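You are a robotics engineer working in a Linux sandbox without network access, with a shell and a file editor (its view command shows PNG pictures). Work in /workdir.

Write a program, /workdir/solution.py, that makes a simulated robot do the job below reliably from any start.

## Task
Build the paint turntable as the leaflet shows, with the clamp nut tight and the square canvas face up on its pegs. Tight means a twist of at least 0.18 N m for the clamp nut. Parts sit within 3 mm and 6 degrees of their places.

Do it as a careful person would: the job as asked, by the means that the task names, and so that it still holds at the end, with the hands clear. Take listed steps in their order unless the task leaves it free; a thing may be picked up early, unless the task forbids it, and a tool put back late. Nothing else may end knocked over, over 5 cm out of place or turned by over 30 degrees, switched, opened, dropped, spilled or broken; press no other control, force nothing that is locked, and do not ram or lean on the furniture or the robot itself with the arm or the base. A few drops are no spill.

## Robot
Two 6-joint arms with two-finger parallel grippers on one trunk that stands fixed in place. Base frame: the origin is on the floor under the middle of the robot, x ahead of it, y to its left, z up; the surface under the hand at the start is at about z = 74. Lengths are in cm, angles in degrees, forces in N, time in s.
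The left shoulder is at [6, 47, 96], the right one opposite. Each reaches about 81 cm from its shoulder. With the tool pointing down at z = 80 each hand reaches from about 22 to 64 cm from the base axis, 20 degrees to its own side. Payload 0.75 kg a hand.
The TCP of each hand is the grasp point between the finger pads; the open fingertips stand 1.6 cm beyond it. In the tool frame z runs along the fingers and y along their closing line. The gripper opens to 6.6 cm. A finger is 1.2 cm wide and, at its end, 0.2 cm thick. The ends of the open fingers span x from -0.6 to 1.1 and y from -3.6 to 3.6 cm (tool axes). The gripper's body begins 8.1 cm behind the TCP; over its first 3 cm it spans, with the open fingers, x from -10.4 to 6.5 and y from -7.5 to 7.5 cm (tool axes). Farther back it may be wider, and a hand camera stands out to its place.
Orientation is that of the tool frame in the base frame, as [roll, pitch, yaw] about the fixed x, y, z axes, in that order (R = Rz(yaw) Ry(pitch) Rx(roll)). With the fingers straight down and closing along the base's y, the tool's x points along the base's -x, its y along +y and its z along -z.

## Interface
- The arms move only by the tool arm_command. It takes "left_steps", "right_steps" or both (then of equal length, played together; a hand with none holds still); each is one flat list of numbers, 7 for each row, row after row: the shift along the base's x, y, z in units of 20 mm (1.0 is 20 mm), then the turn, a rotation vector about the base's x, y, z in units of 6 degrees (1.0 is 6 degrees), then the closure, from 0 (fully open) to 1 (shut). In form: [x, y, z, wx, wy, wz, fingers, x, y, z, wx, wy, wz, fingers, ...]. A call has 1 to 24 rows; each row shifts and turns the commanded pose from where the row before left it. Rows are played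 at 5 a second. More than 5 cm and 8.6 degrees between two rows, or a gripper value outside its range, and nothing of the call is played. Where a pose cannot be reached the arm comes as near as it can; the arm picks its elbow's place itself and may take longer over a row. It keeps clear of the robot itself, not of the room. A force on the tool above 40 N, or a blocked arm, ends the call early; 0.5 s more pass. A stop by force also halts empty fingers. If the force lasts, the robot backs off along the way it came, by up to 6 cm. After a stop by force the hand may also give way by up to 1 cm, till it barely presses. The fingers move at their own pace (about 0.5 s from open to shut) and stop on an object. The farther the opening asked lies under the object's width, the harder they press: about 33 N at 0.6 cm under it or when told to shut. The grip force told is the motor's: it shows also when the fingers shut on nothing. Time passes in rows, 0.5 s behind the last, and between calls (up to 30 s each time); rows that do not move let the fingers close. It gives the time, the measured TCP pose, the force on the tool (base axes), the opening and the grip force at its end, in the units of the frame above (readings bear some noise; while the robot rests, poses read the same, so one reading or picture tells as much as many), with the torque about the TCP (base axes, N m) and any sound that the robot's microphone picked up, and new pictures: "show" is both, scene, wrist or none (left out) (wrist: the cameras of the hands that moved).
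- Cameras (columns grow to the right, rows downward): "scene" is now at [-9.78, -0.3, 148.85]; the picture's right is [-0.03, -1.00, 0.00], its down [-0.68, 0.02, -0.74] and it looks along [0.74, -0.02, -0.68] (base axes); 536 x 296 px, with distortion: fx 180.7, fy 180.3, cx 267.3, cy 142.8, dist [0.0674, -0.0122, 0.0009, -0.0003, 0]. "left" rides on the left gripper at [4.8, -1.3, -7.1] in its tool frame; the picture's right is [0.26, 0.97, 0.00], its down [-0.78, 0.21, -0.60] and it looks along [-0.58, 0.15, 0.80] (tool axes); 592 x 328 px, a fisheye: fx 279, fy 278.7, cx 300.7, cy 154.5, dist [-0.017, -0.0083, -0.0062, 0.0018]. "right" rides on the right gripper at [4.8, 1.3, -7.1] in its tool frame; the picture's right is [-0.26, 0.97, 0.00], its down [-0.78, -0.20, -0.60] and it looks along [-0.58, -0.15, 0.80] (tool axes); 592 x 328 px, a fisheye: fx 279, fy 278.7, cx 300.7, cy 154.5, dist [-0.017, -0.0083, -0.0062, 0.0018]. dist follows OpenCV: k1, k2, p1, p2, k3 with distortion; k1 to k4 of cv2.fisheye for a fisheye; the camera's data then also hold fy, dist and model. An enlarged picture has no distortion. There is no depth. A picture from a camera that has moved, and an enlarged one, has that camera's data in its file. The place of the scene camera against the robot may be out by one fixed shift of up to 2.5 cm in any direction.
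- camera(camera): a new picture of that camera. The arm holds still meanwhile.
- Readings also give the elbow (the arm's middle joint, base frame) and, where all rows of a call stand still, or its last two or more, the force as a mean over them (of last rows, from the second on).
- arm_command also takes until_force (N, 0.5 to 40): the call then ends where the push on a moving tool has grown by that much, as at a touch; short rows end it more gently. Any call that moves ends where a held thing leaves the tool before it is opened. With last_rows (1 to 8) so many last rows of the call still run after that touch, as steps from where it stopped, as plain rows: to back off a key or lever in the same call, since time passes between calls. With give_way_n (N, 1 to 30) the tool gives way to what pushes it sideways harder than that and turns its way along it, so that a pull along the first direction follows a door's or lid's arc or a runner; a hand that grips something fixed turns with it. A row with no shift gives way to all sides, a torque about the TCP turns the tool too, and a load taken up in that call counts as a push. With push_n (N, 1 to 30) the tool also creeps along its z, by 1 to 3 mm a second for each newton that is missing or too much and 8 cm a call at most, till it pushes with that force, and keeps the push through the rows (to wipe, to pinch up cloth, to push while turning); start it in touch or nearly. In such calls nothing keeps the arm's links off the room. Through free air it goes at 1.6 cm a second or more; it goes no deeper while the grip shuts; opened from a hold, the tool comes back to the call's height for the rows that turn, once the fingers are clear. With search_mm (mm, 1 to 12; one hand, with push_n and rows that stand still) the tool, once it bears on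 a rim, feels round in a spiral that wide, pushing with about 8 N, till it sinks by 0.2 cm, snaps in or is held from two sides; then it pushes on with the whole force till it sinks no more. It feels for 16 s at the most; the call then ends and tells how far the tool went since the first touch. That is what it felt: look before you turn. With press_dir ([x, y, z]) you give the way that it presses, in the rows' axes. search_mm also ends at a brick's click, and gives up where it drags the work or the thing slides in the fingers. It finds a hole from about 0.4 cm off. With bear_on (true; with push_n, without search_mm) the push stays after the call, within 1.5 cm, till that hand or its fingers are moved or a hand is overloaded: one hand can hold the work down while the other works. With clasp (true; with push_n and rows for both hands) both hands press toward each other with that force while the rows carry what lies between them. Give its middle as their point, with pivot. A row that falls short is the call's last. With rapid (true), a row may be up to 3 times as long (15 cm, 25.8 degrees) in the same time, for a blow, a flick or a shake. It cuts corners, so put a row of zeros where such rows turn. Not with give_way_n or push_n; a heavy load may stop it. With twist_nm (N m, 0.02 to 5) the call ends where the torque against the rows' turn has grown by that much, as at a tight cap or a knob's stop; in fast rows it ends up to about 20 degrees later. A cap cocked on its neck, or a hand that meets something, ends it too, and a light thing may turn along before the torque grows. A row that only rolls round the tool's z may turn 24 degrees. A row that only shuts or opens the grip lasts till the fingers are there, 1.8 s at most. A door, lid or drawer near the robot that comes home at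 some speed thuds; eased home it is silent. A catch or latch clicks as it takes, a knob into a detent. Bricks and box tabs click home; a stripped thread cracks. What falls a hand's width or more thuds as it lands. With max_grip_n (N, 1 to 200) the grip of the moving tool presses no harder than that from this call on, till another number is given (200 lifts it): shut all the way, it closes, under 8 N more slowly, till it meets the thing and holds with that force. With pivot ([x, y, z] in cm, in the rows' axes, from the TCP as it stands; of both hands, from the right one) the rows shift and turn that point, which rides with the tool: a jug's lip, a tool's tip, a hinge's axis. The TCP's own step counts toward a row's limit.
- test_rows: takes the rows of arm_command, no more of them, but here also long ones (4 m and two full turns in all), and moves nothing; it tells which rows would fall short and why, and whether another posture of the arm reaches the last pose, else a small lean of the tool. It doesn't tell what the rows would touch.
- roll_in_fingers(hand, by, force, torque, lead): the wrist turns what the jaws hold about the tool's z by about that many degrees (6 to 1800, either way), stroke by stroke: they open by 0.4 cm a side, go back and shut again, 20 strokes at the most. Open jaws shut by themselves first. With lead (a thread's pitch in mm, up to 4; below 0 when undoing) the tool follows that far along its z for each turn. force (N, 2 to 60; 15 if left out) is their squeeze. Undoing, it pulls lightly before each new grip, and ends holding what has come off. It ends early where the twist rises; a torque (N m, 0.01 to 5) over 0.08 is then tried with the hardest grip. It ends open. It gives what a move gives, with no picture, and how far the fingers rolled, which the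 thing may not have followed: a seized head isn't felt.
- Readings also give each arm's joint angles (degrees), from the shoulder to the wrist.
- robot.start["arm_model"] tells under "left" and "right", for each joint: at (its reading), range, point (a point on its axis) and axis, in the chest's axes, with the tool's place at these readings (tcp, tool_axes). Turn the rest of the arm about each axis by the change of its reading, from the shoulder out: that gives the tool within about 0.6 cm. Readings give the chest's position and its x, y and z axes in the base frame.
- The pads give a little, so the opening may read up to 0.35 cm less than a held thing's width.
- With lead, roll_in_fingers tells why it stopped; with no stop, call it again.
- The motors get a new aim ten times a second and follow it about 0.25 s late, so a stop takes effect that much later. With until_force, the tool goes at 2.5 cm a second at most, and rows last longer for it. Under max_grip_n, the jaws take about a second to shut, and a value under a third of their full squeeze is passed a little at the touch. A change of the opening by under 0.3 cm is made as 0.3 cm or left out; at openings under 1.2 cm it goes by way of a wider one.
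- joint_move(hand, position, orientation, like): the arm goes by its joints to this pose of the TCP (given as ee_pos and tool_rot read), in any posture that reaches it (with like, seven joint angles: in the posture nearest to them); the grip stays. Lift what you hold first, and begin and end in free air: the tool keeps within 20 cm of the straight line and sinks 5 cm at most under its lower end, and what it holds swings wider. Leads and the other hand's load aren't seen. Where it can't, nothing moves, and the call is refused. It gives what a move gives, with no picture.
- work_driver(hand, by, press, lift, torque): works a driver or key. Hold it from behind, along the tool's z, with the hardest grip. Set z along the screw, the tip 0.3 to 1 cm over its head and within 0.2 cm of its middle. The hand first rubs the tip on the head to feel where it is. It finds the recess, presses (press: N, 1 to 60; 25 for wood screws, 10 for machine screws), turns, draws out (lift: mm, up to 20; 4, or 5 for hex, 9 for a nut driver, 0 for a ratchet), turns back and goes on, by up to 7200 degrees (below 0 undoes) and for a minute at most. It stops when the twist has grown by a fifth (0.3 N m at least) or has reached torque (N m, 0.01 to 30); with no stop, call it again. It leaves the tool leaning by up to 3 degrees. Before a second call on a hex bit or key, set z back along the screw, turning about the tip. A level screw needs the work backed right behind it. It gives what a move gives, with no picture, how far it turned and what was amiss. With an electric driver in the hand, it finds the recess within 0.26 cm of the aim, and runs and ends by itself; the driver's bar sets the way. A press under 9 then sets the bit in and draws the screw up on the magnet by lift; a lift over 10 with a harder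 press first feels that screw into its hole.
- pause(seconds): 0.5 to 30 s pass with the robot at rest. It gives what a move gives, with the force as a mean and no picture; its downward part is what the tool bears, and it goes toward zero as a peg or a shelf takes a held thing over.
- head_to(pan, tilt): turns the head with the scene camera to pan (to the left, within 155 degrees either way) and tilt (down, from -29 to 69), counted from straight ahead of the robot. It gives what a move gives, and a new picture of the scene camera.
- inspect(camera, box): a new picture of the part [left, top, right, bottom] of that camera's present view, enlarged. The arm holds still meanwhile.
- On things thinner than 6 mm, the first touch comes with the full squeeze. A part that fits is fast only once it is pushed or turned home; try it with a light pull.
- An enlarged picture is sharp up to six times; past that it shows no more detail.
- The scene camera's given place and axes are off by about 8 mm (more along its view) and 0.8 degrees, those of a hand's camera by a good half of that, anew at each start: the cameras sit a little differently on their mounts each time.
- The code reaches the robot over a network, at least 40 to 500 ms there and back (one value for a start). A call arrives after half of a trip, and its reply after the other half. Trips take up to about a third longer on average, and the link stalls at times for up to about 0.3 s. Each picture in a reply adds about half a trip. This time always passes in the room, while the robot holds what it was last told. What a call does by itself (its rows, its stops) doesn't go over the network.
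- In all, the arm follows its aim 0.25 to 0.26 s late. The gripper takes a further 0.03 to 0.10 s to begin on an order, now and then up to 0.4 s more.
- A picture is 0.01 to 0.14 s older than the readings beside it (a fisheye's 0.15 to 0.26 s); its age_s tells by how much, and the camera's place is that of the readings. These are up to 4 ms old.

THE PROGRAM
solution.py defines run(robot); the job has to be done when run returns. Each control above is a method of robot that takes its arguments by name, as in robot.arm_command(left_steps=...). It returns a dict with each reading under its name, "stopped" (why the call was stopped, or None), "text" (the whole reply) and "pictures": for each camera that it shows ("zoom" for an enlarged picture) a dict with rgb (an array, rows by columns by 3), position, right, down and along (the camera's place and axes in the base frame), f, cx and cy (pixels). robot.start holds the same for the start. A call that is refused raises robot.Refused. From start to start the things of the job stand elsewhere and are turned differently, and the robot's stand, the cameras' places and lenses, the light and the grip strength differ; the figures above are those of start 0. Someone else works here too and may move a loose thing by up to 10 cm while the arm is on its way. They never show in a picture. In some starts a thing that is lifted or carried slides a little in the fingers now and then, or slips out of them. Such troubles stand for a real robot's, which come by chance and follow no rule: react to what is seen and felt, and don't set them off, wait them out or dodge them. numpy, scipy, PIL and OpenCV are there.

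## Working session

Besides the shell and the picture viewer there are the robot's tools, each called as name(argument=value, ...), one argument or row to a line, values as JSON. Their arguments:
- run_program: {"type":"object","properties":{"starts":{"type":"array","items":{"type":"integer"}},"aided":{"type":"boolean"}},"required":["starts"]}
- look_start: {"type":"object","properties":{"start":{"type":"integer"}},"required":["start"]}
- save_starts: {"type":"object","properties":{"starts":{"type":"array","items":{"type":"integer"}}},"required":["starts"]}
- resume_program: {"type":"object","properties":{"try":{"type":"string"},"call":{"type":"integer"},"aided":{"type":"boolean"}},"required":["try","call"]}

Start 0 reads:
clock: 0.0
left_ee_pos: [27.43, 8.93, 108.09]
left_tool_rot: [179.3, -0.5, 179.8]
left_contact_force: [1.3, 0.4, -0.4]
left_wrist_torque: [0.0, -0.01, -0.02]
left_finger_gap: 6.59
left_gripper_force: 0.1
left_joint angles: [60.6, 17.0, 0.0, 63.2, 0.1, 100.7, 60.3]
left_elbow: [13.08, 34.41, 123.0]
right_ee_pos: [32.31, -14.15, 100.77]
right_tool_rot: [-179.3, -0.5, -179.8]
right_contact_force: [0.7, 0.4, 0.0]
right_wrist_torque: [-0.01, 0.01, 0.02]
right_finger_gap: 6.59
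right_gripper_force: 0.1
right_joint angles: [51.3, 13.1, 0.0, 82.9, 0.0, 85.0, 51.0]
right_elbow: [13.89, -37.21, 123.91]
chest position: [0.0, 0.0, 95.99]
chest axes: [[1.0, 0.0, 0.0], [0.0, 1.0, 0.0], [0.0, 0.0, 1.0]]
head pan, tilt: [-1.6, 42.6]
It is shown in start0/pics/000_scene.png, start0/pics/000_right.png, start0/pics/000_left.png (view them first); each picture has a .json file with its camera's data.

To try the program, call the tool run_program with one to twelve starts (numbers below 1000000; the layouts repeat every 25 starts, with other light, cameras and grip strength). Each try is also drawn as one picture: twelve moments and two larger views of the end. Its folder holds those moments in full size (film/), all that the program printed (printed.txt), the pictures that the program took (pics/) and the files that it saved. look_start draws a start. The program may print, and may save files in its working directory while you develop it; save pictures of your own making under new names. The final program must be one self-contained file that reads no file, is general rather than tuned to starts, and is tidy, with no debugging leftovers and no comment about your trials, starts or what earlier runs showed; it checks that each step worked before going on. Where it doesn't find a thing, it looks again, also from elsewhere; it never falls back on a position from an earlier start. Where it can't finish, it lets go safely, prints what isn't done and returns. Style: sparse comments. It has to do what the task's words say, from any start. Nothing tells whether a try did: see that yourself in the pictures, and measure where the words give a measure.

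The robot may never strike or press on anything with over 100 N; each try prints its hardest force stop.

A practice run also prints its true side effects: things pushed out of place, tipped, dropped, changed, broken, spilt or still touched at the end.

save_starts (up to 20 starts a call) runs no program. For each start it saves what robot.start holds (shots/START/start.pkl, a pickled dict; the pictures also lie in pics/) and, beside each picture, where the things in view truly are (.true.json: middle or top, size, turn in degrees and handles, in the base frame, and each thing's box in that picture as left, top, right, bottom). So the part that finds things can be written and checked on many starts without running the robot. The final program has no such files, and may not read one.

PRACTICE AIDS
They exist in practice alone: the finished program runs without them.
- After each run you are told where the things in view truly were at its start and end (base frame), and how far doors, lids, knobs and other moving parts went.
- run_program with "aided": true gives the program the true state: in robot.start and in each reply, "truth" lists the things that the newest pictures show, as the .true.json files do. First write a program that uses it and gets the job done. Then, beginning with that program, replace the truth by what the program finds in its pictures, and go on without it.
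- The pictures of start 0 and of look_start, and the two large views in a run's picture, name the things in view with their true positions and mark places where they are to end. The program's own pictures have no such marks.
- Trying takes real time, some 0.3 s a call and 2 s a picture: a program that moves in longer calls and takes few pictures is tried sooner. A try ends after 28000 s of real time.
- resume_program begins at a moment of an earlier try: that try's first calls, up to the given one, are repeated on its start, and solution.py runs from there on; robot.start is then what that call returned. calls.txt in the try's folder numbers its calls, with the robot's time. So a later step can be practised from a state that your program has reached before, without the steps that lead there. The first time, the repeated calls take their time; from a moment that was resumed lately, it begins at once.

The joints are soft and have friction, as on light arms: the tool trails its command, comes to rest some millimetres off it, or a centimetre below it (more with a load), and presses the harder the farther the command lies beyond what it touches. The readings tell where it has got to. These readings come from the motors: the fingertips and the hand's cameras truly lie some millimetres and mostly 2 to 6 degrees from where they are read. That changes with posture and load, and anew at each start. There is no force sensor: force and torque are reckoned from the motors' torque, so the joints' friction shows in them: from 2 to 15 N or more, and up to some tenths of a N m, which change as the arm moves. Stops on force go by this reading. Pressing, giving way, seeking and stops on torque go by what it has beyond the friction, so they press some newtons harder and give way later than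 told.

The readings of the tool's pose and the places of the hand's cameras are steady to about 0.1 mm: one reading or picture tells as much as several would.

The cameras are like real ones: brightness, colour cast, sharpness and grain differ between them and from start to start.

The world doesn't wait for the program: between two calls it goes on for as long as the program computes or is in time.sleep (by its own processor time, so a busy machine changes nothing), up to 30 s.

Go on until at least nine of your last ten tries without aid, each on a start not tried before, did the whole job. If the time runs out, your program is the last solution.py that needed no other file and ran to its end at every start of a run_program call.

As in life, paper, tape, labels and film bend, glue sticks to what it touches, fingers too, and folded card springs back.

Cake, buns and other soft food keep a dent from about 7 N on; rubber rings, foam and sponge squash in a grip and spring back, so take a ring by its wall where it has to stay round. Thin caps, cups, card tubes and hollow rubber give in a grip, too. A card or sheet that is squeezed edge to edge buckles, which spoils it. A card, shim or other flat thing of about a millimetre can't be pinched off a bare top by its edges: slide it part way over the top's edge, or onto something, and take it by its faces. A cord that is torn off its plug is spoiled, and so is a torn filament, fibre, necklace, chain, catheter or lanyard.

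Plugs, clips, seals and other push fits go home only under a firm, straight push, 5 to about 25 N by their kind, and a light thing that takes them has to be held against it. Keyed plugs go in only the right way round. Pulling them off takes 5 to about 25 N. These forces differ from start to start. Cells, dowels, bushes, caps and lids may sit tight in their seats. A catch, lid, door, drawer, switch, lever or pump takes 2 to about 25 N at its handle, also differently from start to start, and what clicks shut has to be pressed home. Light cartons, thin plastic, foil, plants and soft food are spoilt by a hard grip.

```bash
cd /workdir; ls -laR . | head -50; cat start0/pics/*.json; nproc; free -g; python3 -c "import cv2, scipy, numpy, sys; print(cv2.__version__, scipy.__version__, numpy.__version__, sys.version)"; pip list 2>/dev/null
```

```text
.:
total 16
drwxr-xr-x  4 agent agent 4096 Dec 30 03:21 .
drwxr-xr-x 22 root  root  4096 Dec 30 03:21 ..
drwxr-xr-x  2 agent agent 4096 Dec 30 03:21 pics
drwxr-xr-x  3 agent agent 4096 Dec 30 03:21 start0

./pics:
total 8
drwxr-xr-x 2 agent agent 4096 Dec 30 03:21 .
drwxr-xr-x 4 agent agent 4096 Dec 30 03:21 ..

./start0:
total 12
drwxr-xr-x 3 agent agent 4096 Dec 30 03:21 .
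drwxr-xr-x 4 agent agent 4096 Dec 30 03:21 ..
drwxr-xr-x 2 agent agent 4096 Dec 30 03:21 pics

./start0/pics:
total 844
drwxr-xr-x 2 agent agent   4096 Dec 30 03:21 .
drwxr-xr-x 3 agent agent   4096 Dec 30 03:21 ..
-rw-r--r-- 1 agent agent    272 Jan  1  1970 000_left.json
-rw-r--r-- 1 agent agent 324530 Jan  1  1970 000_left.png
-rw-r--r-- 1 agent agent    274 Jan  1  1970 000_right.json
-rw-r--r-- 1 agent agent 267108 Jan  1  1970 000_right.png
-rw-r--r-- 1 agent agent    272 Jan  1  1970 000_scene.json
-rw-r--r-- 1 agent agent 241928 Jan  1  1970 000_scene.png
{"position": [22.72, 7.68, 115.27], "right": [-0.2528, 0.9675, 0.0145], "down": [0.7813, 0.1953, 0.5928], "along": [0.5707, 0.1611, -0.8052], "f": 279.0, "cx": 300.7, "cy": 154.5, "fy": 278.7, "dist": [-0.017, -0.0083, -0.0062, 0.0018], "model": "fisheye", "age_s": 0.216}{"position": [27.53, -12.81, 107.92], "right": [0.2516, 0.9677, -0.015], "down": [0.782, -0.1942, 0.5922], "along": [0.5702, -0.1607, -0.8056], "f": 279.0, "cx": 300.7, "cy": 154.5, "fy": 278.7, "dist": [-0.017, -0.0083, -0.0062, 0.0018], "model": "fisheye", "age_s": 0.168}{"position": [-9.78, -0.3, 148.85], "right": [-0.028, -0.9996, 0.0], "down": [-0.6767, 0.019, -0.736], "along": [0.7357, -0.0206, -0.6769], "f": 180.7, "cx": 267.3, "cy": 142.8, "fy": 180.3, "dist": [0.0674, -0.0122, 0.0009, -0.0003, 0], "model": "radial", "age_s": 0.108}2
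               total        used        free      shared  buff/cache   available
Mem:               3           0           3           0           0           3
Swap:              0           0           0
4.12.0 1.16.1 2.3.5 3.13.15 (main, Aug  5 2026, 12:25:43) [GCC 15.3.0]
```

View /workdir/start0/pics/000_scene.png

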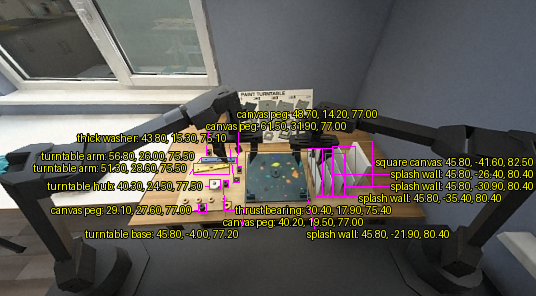

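View /workdir/start0/pics/000_right.png

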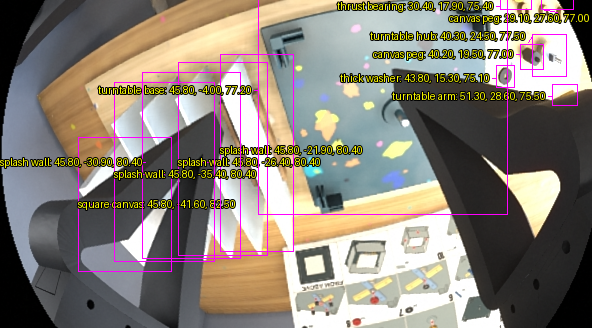

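View /workdir/start0/pics/000_left.png

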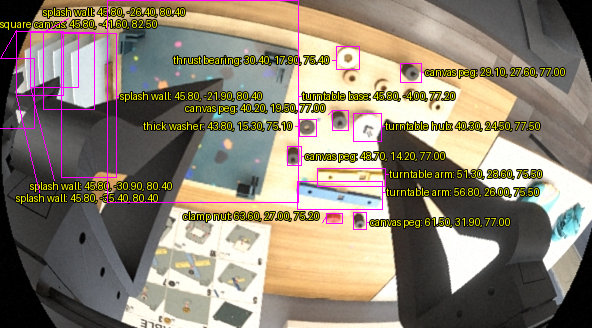

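save_starts(
  starts=[0,1,2,3,4,5,6,7,8,9,10,11],
)

```text
shots/0: start.pkl, pics/000_scene.true.json, pics/000_right.true.json, pics/000_left.true.json
shots/1: start.pkl, pics/000_scene.true.json, pics/000_right.true.json, pics/000_left.true.json
shots/2: start.pkl, pics/000_scene.true.json, pics/000_right.true.json, pics/000_left.true.json
shots/3: start.pkl, pics/000_scene.true.json, pics/000_right.true.json, pics/000_left.true.json
shots/4: start.pkl, pics/000_scene.true.json, pics/000_right.true.json, pics/000_left.true.json
shots/5: start.pkl, pics/000_scene.true.json, pics/000_right.true.json, pics/000_left.true.json
shots/6: start.pkl, pics/000_scene.true.json, pics/000_right.true.json, pics/000_left.true.json
shots/7: start.pkl, pics/000_scene.true.json, pics/000_right.true.json, pics/000_left.true.json
shots/8: start.pkl, pics/000_scene.true.json, pics/000_right.true.json, pics/000_left.true.json
shots/9: start.pkl, pics/000_scene.true.json, pics/000_right.true.json, pics/000_left.true.json
shots/10: start.pkl, pics/000_scene.true.json, pics/000_right.true.json, pics/000_left.true.json
shots/11: start.pkl, pics/000_scene.true.json, pics/000_right.true.json, pics/000_left.true.json
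```

```bash
cd /workdir; cat > solution.py <<'EOF'
import numpy as np
def run(robot):
    s = robot.start
    for k,v in s.items():
        if k not in ('pictures',): print(k, v)
    print([m for m in dir(robot) if not m.startswith('__')])
    r = robot.inspect(camera='scene', box=[230,80,330,135])
    print(r['text'])
    print({k:v for k,v in r['pictures']['zoom'].items() if k!='rgb'}, r['pictures']['zoom']['rgb'].shape)
    robot.inspect(camera='scene', box=[170,125,390,225])
    robot.inspect(camera='scene', box=[235,130,325,215])
    robot.inspect(camera='scene', box=[300,130,390,210])
    robot.inspect(camera='scene', box=[170,135,260,220])
    robot.inspect(camera='left', box=[280,30,460,140])
    robot.inspect(camera='left', box=[280,130,460,240])
    robot.inspect(camera='right', box=[280,200,480,328])
    robot.inspect(camera='right', box=[250,0,450,110])
    robot.inspect(camera='right', box=[280,100,480,220])
EOF
```

```text
(no output)
```

run_program(
  starts=[0],
  aided=true,
)

```text
start 0: the program ran to its end; ended at 3 s after 10 calls; force stops 0; side effects: none; picture: runs/002_start0/film.png
truly, at the start (base frame, cm): thrust bearing middle [30.4, 17.9, 75.4], turned 171.0 degrees; turntable hub middle [40.3, 24.5, 77.5], turned -90.0 degrees; turntable arm middle [51.3, 28.6, 75.5], turned -80.0 degrees; turntable arm middle [56.8, 26.0, 75.5], turned -90.0 degrees; thick washer middle [43.8, 15.3, 75.1], turned 20.0 degrees; canvas peg middle [40.2, 19.5, 77.0], turned -88.0 degrees; canvas peg middle [61.5, 31.9, 77.0], turned -167.0 degrees; canvas peg middle [48.7, 14.2, 77.0], turned -155.0 degrees; canvas peg middle [29.1, 27.6, 77.0], turned 117.0 degrees; square canvas middle [45.8, -41.6, 82.5], turned -90.0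 degrees; splash wall middle [45.8, -21.9, 80.4], turned 0.0 degrees; splash wall middle [45.8, -26.4, 80.4], turned 0.0 degrees; splash wall middle [45.8, -30.9, 80.4], turned 0.0 degrees; splash wall middle [45.8, -35.4, 80.4], turned 0.0 degrees; clamp nut middle [63.6, 27.0, 75.2], turned 63.0 degrees; turntable base middle [45.8, -4.0, 77.2], turned -90.0 degrees
truly, at the end (base frame, cm): thrust bearing middle [30.4, 17.9, 75.4], turned 171.0 degrees; turntable hub middle [40.3, 24.5, 77.5], turned -90.0 degrees; turntable arm middle [51.3, 28.6, 75.5], turned -80.0 degrees; turntable arm middle [56.8, 26.0, 75.5], turned -90.0 degrees; thick washer middle [43.8, 15.3, 75.1], turned 20.0 degrees; canvas peg middle [40.2, 19.5, 77.0], turned -88.0 degrees; canvas peg middle [61.5, 31.9, 77.0], turned -167.0 degrees; canvas peg middle [48.7, 14.2, 77.0], turned -155.0 degrees; canvas peg middle [29.1, 27.6, 77.0], turned 117.0 degrees; square canvas middle [45.8, -41.6, 82.5], turned -90.0 degrees; splash wall middle [45.8, -21.9, 80.4], turned 0.0 degrees; splash wall middle [45.8, -26.4, 80.4], turned 0.0 degrees; splash wall middle [45.8, -30.9, 80.4], turned 0.0 degrees; splash wall middle [45.8, -35.4, 80.4], turned 0.0 degrees; clamp nut middle [63.6, 27.0, 75.2], turned 63.0 degrees; turntable base middle [45.8, -4.0, 77.2], turned -90.0 degrees
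'size': [23.9, 0.3, 11.0], 'yaw': 0.0, 'tilt': 2, 'foot_top_z': [74.9, 85.9]}, {'name': 'splash wall', 'centre': [45.8, -26.4, 80.4], 'size': [23.9, 0.3, 11.0], 'yaw': 0.0, 'tilt': 2, 'foot_top_z': [74.9, 85.9]}, {'name': 'splash wall', 'centre': [45.8, -30.9, 80.4], 'size': [23.9, 0.3, 11.0], 'yaw': 0.0, 'tilt': 2, 'foot_top_z': [74.9, 85.9]}, {'name': 'splash wall', 'centre': [45.8, -35.4, 80.4], 'size': [23.9, 0.3, 11.0], 'yaw': 0.0, 'tilt': 2, 'foot_top_z': [74.9, 85.9]}, {'name': 'clamp nut', 'centre': [63.6, 27.0, 75.2], 'size': [3.2, 3.2, 1.3], 'yaw': 63.0, 'tilt': 24, 'foot_top_z': [73.8, 76.7]}, {'name': 'turntable base', 'centre': [45.8, -4.0, 77.2], 'size': [29.0, 29.0, 4.6], 'yaw': -90.0, 'tilt': 0, 'foot_top_z': [74.9, 79.5]}]
arm_model {'left': {'at': [60.56, 16.98, 0.0, 63.23, 0.12, 100.7, 60.34], 'range': [[-175.0, 175.0], [-104.0, 70.0], [0.0, 0.0], [2.0, 178.0], [-175.0, 175.0], [-105.0, 126.0], [-175.0, 175.0]], 'point': [[6.0, 47.0, -4.8], [6.0, 47.0, 0.0], [6.0, 47.0, 0.0], [13.11, 34.41, 26.95], [22.79, 17.24, 30.35], [27.63, 8.66, 32.05], [27.53, 8.8, 21.58]], 'axis': [[0.0, 0.0, -1.0], [0.8709, 0.4915, 0.0], [0.0, 0.0, 0.0], [0.8709, 0.4915, 0.0], [-0.4843, 0.8582, -0.17], [0.8711, 0.4912, -0.0021], [0.0096, -0.0128, 0.9999]], 'slides': [False, False, False, False, False, False, False], 'tcp': [27.45, 8.92, 12.08], 'tool_axes': [[-1.0, 0.0034, 0.0089], [0.0035, 0.9999, 0.0128], [-0.0088, 0.0128, -0.9999]]}, 'right': {'at': [51.32, 13.06, 0.0, 82.94, 0.0, 84.95, 51.04], 'range': [[-175.0, 175.0], [-104.0, 70.0], [0.0, 0.0], [2.0, 178.0], [-175.0, 175.0], [-105.0, 126.0], [-175.0, 175.0]], 'point': [[6.0, -47.0, -4.8], [6.0, -47.0, 0.0], [6.0, -47.0, 0.0], [13.86, -37.18, 27.88], [26.29, -21.65, 25.79], [32.51, -13.89, 24.74], [32.4, -14.02, 14.27]],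 'axis': [[0.0, 0.0, 1.0], [-0.7807, 0.6249, 0.0], [0.0, 0.0, 0.0], [-0.7807, 0.6249, 0.0], [0.6215, 0.7764, -0.1045], [-0.7807, 0.6249, -0.0001], [-0.0103, -0.013, -0.9999]], 'slides': [False, False, False, False, False, False, False], 'tcp': [32.31, -14.15, 4.77], 'tool_axes': [[-0.9999, -0.0041, 0.0096], [-0.0042, 0.9999, -0.013], [-0.0095, -0.013, -0.9999]]}}
['Refused', '_answer', '_n', 'start']
5.36 times; it has an f, cx and cy of its own
{'position': array([ -9.78,  -0.3 , 148.85]), 'right': array([-0.028 , -0.9996,  0.    ]), 'down': array([-0.6767,  0.019 , -0.736 ]), 'along': array([ 0.7357, -0.0206, -0.6769]), 'f': 968.5, 'cx': 200.9, 'cy': 334.9, 'age_s': 0.115} (294, 536, 3)
```

```bash
cd /workdir; ls -R runs | head -80; cat runs/002_start0/printed.txt | cut -c1-3000; cat shots/0/pics/000_scene.true.json; ls shots/0/pics
```

```text
runs:
002_start0

runs/002_start0:
calls.txt
film
film.png
pics
printed.txt
solution.py

runs/002_start0/film:
00_0s.png
01_0s.png
02_0s.png
03_0s.png
04_0s.png
05_0s.png
06_3s.png
07_3s.png
08_3s.png
09_3s.png
10_3s.png
11_3s.png

runs/002_start0/pics:
000_left.json
000_left.png
000_right.json
000_right.png
000_scene.json
000_scene.png
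001_zoom.json
001_zoom.png
002_zoom.json
002_zoom.png
003_zoom.json
003_zoom.png
004_zoom.json
004_zoom.png
005_zoom.json
005_zoom.png
006_zoom.json
006_zoom.png
007_zoom.json
007_zoom.png
008_zoom.json
008_zoom.png
009_zoom.json
009_zoom.png
010_zoom.json
010_zoom.png
stopped None
text clock: 0.0
left_ee_pos: [27.43, 8.93, 108.09]
left_tool_rot: [179.3, -0.5, 179.8]
left_contact_force: [1.3, 0.4, -0.4]
left_wrist_torque: [0.0, -0.01, -0.02]
left_finger_gap: 6.59
left_gripper_force: 0.1
left_joint angles: [60.6, 17.0, 0.0, 63.2, 0.1, 100.7, 60.3]
left_elbow: [13.08, 34.41, 123.0]
right_ee_pos: [32.31, -14.15, 100.77]
right_tool_rot: [-179.3, -0.5, -179.8]
right_contact_force: [0.7, 0.4, 0.0]
right_wrist_torque: [-0.01, 0.01, 0.02]
right_finger_gap: 6.59
right_gripper_force: 0.1
right_joint angles: [51.3, 13.1, 0.0, 82.9, 0.0, 85.0, 51.0]
right_elbow: [13.89, -37.21, 123.91]
chest position: [0.0, 0.0, 95.99]
chest axes: [[1.0, 0.0, 0.0], [0.0, 1.0, 0.0], [0.0, 0.0, 1.0]]
head pan, tilt: [-1.6, 42.6]
clock 0.0
left_ee_pos [27.43, 8.93, 108.09]
left_tool_rot [179.3, -0.5, 179.8]
left_contact_force [1.3, 0.4, -0.4]
left_wrist_torque [0.0, -0.01, -0.02]
left_finger_gap 6.59
left_gripper_force 0.1
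left_joint angles [60.6, 17.0, 0.0, 63.2, 0.1, 100.7, 60.3]
left_elbow [13.08, 34.41, 123.0]
right_ee_pos [32.31, -14.15, 100.77]
right_tool_rot [-179.3, -0.5, -179.8]
right_contact_force [0.7, 0.4, 0.0]
right_wrist_torque [-0.01, 0.01, 0.02]
right_finger_gap 6.59
right_gripper_force 0.1
right_joint angles [51.3, 13.1, 0.0, 82.9, 0.0, 85.0, 51.0]
right_elbow [13.89, -37.21, 123.91]
chest position [0.0, 0.0, 95.99]
chest axes [[1.0, 0.0, 0.0], [0.0, 1.0, 0.0], [0.0, 0.0, 1.0]]
head pan, tilt [-1.6, 42.6]
truth [{'name': 'thrust bearing', 'centre': [30.4, 17.9, 75.4], 'size': [3.2, 3.2, 1.0], 'yaw': 171.0, 'tilt': 0, 'foot_top_z': [74.9, 75.9]}, {'name': 'turntable hub', 'centre': [40.3, 24.5, 77.5], 'size': [4.8, 4.8, 5.3], 'yaw': -90.0, 'tilt': 0, 'foot_top_z': [74.9, 80.2]}, {'name': 'turntable arm', 'centre': [51.3, 28.6, 75.5], 'size': [17.6, 2.4, 1.2], 'yaw': -80.0, 'tilt': 0, 'foot_top_z': [74.9, 76.1]}, {'name': 'turntable arm', 'centre': [56.8, 26.0, 75.5], 'size': [17.6, 2.4, 1.2], 'yaw': -90.0, 'tilt': 0, 'foot_top_z': [74.9, 76.1]}, {'name': 'thick washer', 'centre': [43.8, 15.3, 75.1], 'size': [2.8, 2.8, 0.5], 'yaw': 20.0, 'tilt': 0, 'foot_top_z': [74.9, 75.4]}, {'name': 'canvas peg', 'centre': [40.2, 19.5, 77.0], 'size': [2.3, 2.3, 4.3], 'yaw': -88.0, 'tilt': 0, 'foot_top_z': [74.9, 79.2]}, {'name': 'canvas peg', 'centre': [61.5, 31.9, 77.0], 'size': [2.3, 2.3, 4.3], 'yaw': -167.0, 'tilt': 0, 'foot_top_z': [74.9, 79.2]}, {'name': 'canvas peg', 'centre': [48.7, 14.2, 77.0], 'size': [2.3, 2.3, 4.3], 'yaw': -155.0, 'tilt': 0, 'foot_top_z': [74.9, 79.2]}, {'name': 'canvas peg', 'centre': [29.1, 27.6, 77.0], 'size': [2.3, 2.3, 4.3], 'yaw': 117.0, 'tilt': 0, 'foot_top_z': [74.9, 79.2]}, {'name': 'square canvas', 'centre': [45.8, -41.6, 82.5], 'size': [15.2, 15.2, 1.7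], 'yaw': -90.0, 'tilt': 90, 'foot_top_z': [74.9, 90.1]}, {'name': 'splash wall', 'centre': [45.8, -21.9, 80.4], 'size': [23.9, 0.3, 11.0], 'yaw': 0.0, 'tilt': 2, 'foot_top_z': [74.9, 85.9]}, {'name': 'splash wall', 'centre': [45.8, -26.4, 80.4], 'size': [23.9, 0.3, 11.0], 'yaw': 0.0, 'tilt': 2, 'foot_top_z': [74.9, 85.9]}, {'name': 'splash wall', 'centre': [45.8, -30.9, 80.4], 'size': [23.9, 0.3, 11.0], 'yaw': 0.0, 'tilt': 2, 'foot_top_z': [74.9, 85.9]}, {'name': 'splash wall', 'centre': [45.8, -35.4, 80.4], 'size': [23.9, 0.3, 11.0], 'yaw': 0.0, 'tilt': 2, 'foot_top_z': [74.9, 85.9]}, {'name': 'clamp nut', 'centre': [63.6, 27.0, 75.2], 'size': [3.2, 3.2, 1.3], 'yaw': 63.0, 'tilt': 24, 'foot_top_z': [73.8, 76.7]}, {'name': 'turntable base', 'centre': [45.8, -4.0, 77.2], 'size': [29.0, 29.0, 4.6], 'yaw': -90.0, 'tilt': 0, 'foot_top_z': [74.9, 79.5]}]
arm_model {'left': {'at': [60.56, 16.98, 0.0, 63.23, 0.12, 100.7, 60.34], 'range': [[-175.0, 175.0], [-104.0, 70.0], [0.0, 0.0], [2.0, 178.0], [-175.0, 175.0], [-105.0, 126.0], [-175.0, 175.0]], 'point': [[6.0, 47.0, -4.8], [6.0, 47.0, 0.0], [6.0, 47.0, 0.0], [13.11, 34.41, 26.95], [22.79, 17.24, 30.35], [27.63, 8.66, 32.05], [27.53, 8.8, 21.58]], 'axis': [[0.0, 0.0, -1.0], [0.8709, 0.4915, 0.0], [0.0, 0.0, 0.0], [0.8709, 0.4915, 0.0], [-0.4843, 0.8582, -0.17], [0.8711, 0.4912, -0.0021], [0.0096, -0.0128, 0.9999]], 'slides': [False, False, False, False, False, False, False], 'tcp': [27.45, 8.92, 12.08], 'tool_axes': [[-1.0, 0.0034, 0.0089], [0.0035, 0.9999, 0.0128], [-0.0088, 0.0128, -0.9999]]}, 'right': {'at': [51.32, 13.06, 0.0, 82.94, 0.0, 84.95, 51.04], 'range': [[-175.0, 175.0], [-104.0, 70.0], [0.0, 0.0], [2.0, 178.0], [-175.0, 175.0], [-105.0, 126.0], [-175.0, 175.0]], 'point': [[6.0, -47.0, -4.8], [6.0, -47.0, 0.0],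 [6.0, -47.0, 0.0], [13.86, -37.18, 27.88], [26.29, -21.65, 25.79], [32.51, -13.89, 24.74], [32.4, -14.02, 14.27]], 'axis': [[0.0, 0.0, 1.0], [-0.7807, 0.6249, 0.0], [0.0, 0.0, 0.0], [-0.7807, 0.6249, 0.0], [0.6215, 0.7764, -0.1045], [-0.7807, 0.6249, -0.0001], [-0.0103, -0.013, -0.9999]], 'slides': [False, False, False, False, False, False, False], 'tcp': [32.31, -14.15, 4.77], 'tool_axes': [[-0.9999, -0.0041, 0.0096], [-0.0042, 0.9999, -0.013], [-0.0095, -0.013, -0.9999]]}}
['Refused', '_answer', '_n', 'start']
5.36 times; it has an f, cx and cy of its own
{'position': array([ -9.78,  -0.3 , 148.85]), 'right': array([-0.028 , -0.9996,  0.    ]), 'down': array([-0.6767,  0.019 , -0.736 ]), 'along': array([ 0.7357, -0.0206, -0.6769]), 'f': 968.5, 'cx': 200.9, 'cy': 334.9, 'age_s': 0.115} (294, 536, 3)
{"time_s": 0.0, "things": [{"name": "thrust bearing", "centre": [30.4, 17.9, 75.4], "size": [3.2, 3.2, 1.0], "yaw": 171.0, "tilt": 0, "foot_top_z": [74.9, 75.9], "box": [223, 201, 231, 210]}, {"name": "turntable hub", "centre": [40.3, 24.5, 77.5], "size": [4.8, 4.8, 5.3], "yaw": -90.0, "tilt": 0, "foot_top_z": [74.9, 80.2], "box": [209, 179, 220, 189]}, {"name": "turntable arm", "centre": [51.3, 28.6, 75.5], "size": [17.6, 2.4, 1.2], "yaw": -80.0, "tilt": 0, "foot_top_z": [74.9, 76.1], "box": [193, 163, 229, 174]}, {"name": "turntable arm", "centre": [56.8, 26.0, 75.5], "size": [17.6, 2.4, 1.2], "yaw": -90.0, "tilt": 0, "foot_top_z": [74.9, 76.1], "box": [201, 157, 236, 163]}, {"name": "thick washer", "centre": [43.8, 15.3, 75.1], "size": [2.8, 2.8, 0.5], "yaw": 20.0, "tilt": 0, "foot_top_z": [74.9, 75.4], "box": [233, 177, 239, 182]}, {"name": "canvas peg", "centre": [40.2, 19.5, 77.0], "size": [2.3, 2.3, 4.3], "yaw": -88.0, "tilt": 0, "foot_top_z": [74.9, 79.2], "box": [223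, 180, 228, 187]}, {"name": "canvas peg", "centre": [61.5, 31.9, 77.0], "size": [2.3, 2.3, 4.3], "yaw": -167.0, "tilt": 0, "foot_top_z": [74.9, 79.2], "box": [206, 149, 211, 155]}, {"name": "canvas peg", "centre": [48.7, 14.2, 77.0], "size": [2.3, 2.3, 4.3], "yaw": -155.0, "tilt": 0, "foot_top_z": [74.9, 79.2], "box": [237, 166, 241, 173]}, {"name": "canvas peg", "centre": [29.1, 27.6, 77.0], "size": [2.3, 2.3, 4.3], "yaw": 117.0, "tilt": 0, "foot_top_z": [74.9, 79.2], "box": [198, 203, 206, 212]}, {"name": "square canvas", "centre": [45.8, -41.6, 82.5], "size": [15.2, 15.2, 1.7], "yaw": -90.0, "tilt": 90, "foot_top_z": [74.9, 90.1], "box": [345, 141, 372, 187]}, {"name": "splash wall", "centre": [45.8, -21.9, 80.4], "size": [23.9, 0.3, 11.0], "yaw": 0.0, "tilt": 2, "foot_top_z": [74.9, 85.9], "box": [307, 148, 322, 197]}, {"name": "splash wall", "centre": [45.8, -26.4, 80.4], "size": [23.9, 0.3, 11.0], "yaw": 0.0, "tilt": 2, "foot_top_z": [74.9, 85.9], "box": [315, 148, 333, 196]}, {"name": "splash wall", "centre": [45.8, -30.9, 80.4], "size": [23.9, 0.3, 11.0], "yaw": 0.0, "tilt": 2, "foot_top_z": [74.9, 85.9], "box": [325, 153, 344, 196]}, {"name": "splash wall", "centre": [45.8, -35.4, 80.4], "size": [23.9, 0.3, 11.0], "yaw": 0.0, "tilt": 2, "foot_top_z": [74.9, 85.9], "box": [332, 146, 355, 196]}, {"name": "clamp nut", "centre": [63.6, 27.0, 75.2], "size": [3.2, 3.2, 1.3], "yaw": 63.0, "tilt": 24, "foot_top_z": [73.8, 76.7]}, {"name": "turntable base", "centre": [45.8, -4.0, 77.2], "size": [29.0, 29.0, 4.6], "yaw": -90.0, "tilt": 0, "foot_top_z": [74.9, 79.5], "box": [245, 151, 311, 203]}]}000_left.json
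000_left.png
000_left.true.json
000_right.json
000_right.png
000_right.true.json
000_scene.json
000_scene.png
000_scene.true.json
```

View /workdir/runs/002_start0/film.png

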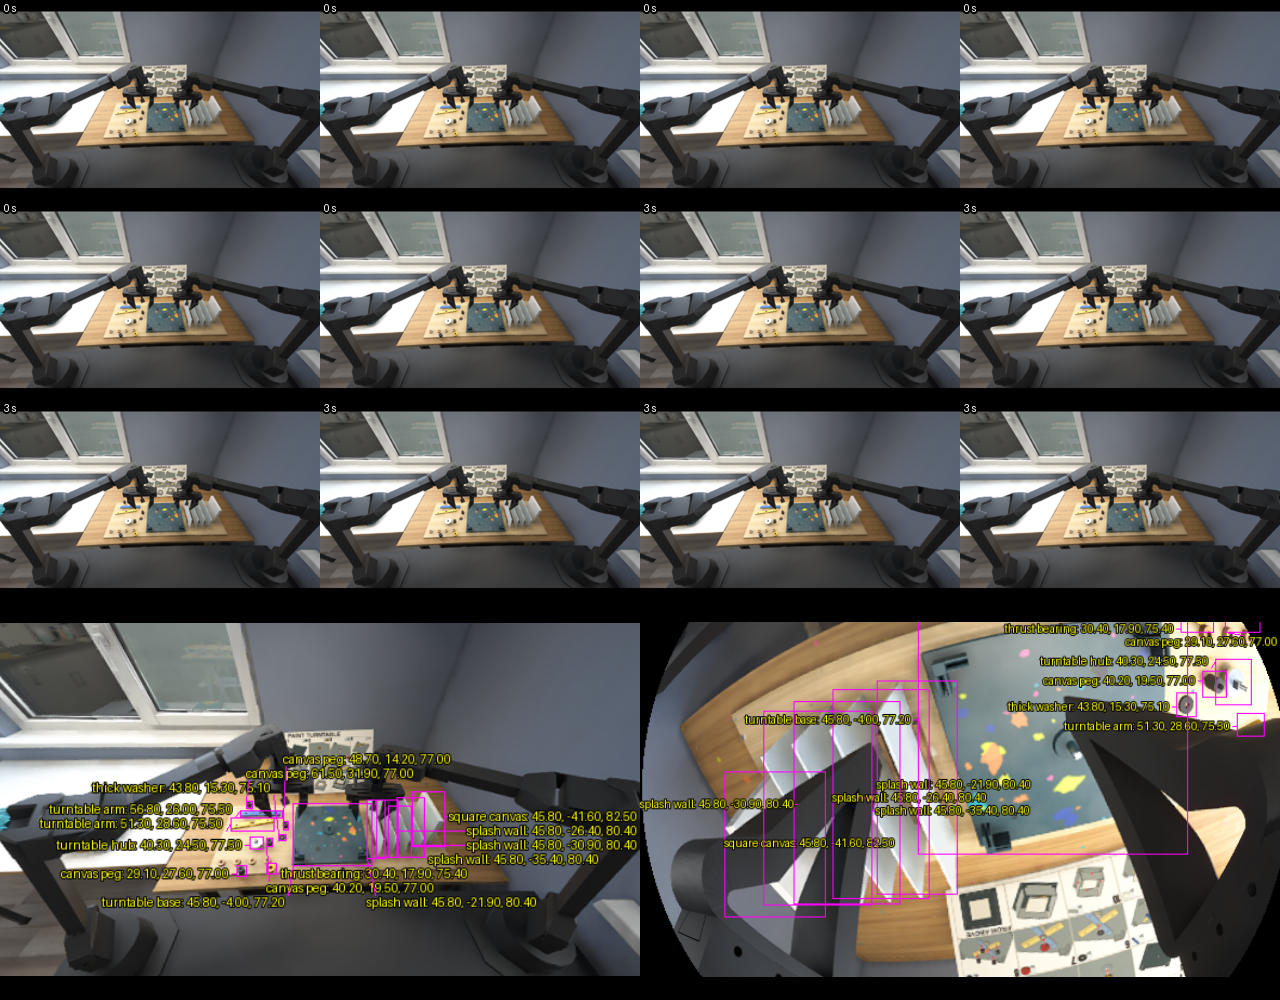

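```bash
cd /workdir; mkdir -p tools tmp; cat > tools/mont.py <<'EOF'
import sys, cv2, numpy as np
def mont(files, out, cols=2, scale=1.0):
    ims=[cv2.imread(f) if isinstance(f,str) else f for f in files]
    ims=[cv2.resize(i,None,fx=scale,fy=scale,interpolation=cv2.INTER_CUBIC if scale>1 else cv2.INTER_AREA) for i in ims]
    for i,f in zip(ims,files):
        if isinstance(f,str): cv2.putText(i,f.split('/')[-1][:-4],(3,12),0,0.4,(0,255,255),1)
    h=max(i.shape[0] for i in ims); w=max(i.shape[1] for i in ims)
    rows=(len(ims)+cols-1)//cols
    M=np.zeros((rows*h,cols*w,3),np.uint8)
    for k,i in enumerate(ims):
        M[k//cols*h:k//cols*h+i.shape[0],k%cols*w:k%cols*w+i.shape[1]]=i
    cv2.imwrite(out,M)
if __name__=='__main__':
    mont(sys.argv[4:],sys.argv[1],int(sys.argv[2]),float(sys.argv[3]))
EOF
python3 tools/mont.py tmp/m.png 3 1 runs/002_start0/pics/0*_zoom.png
```

```text
(no output)
```

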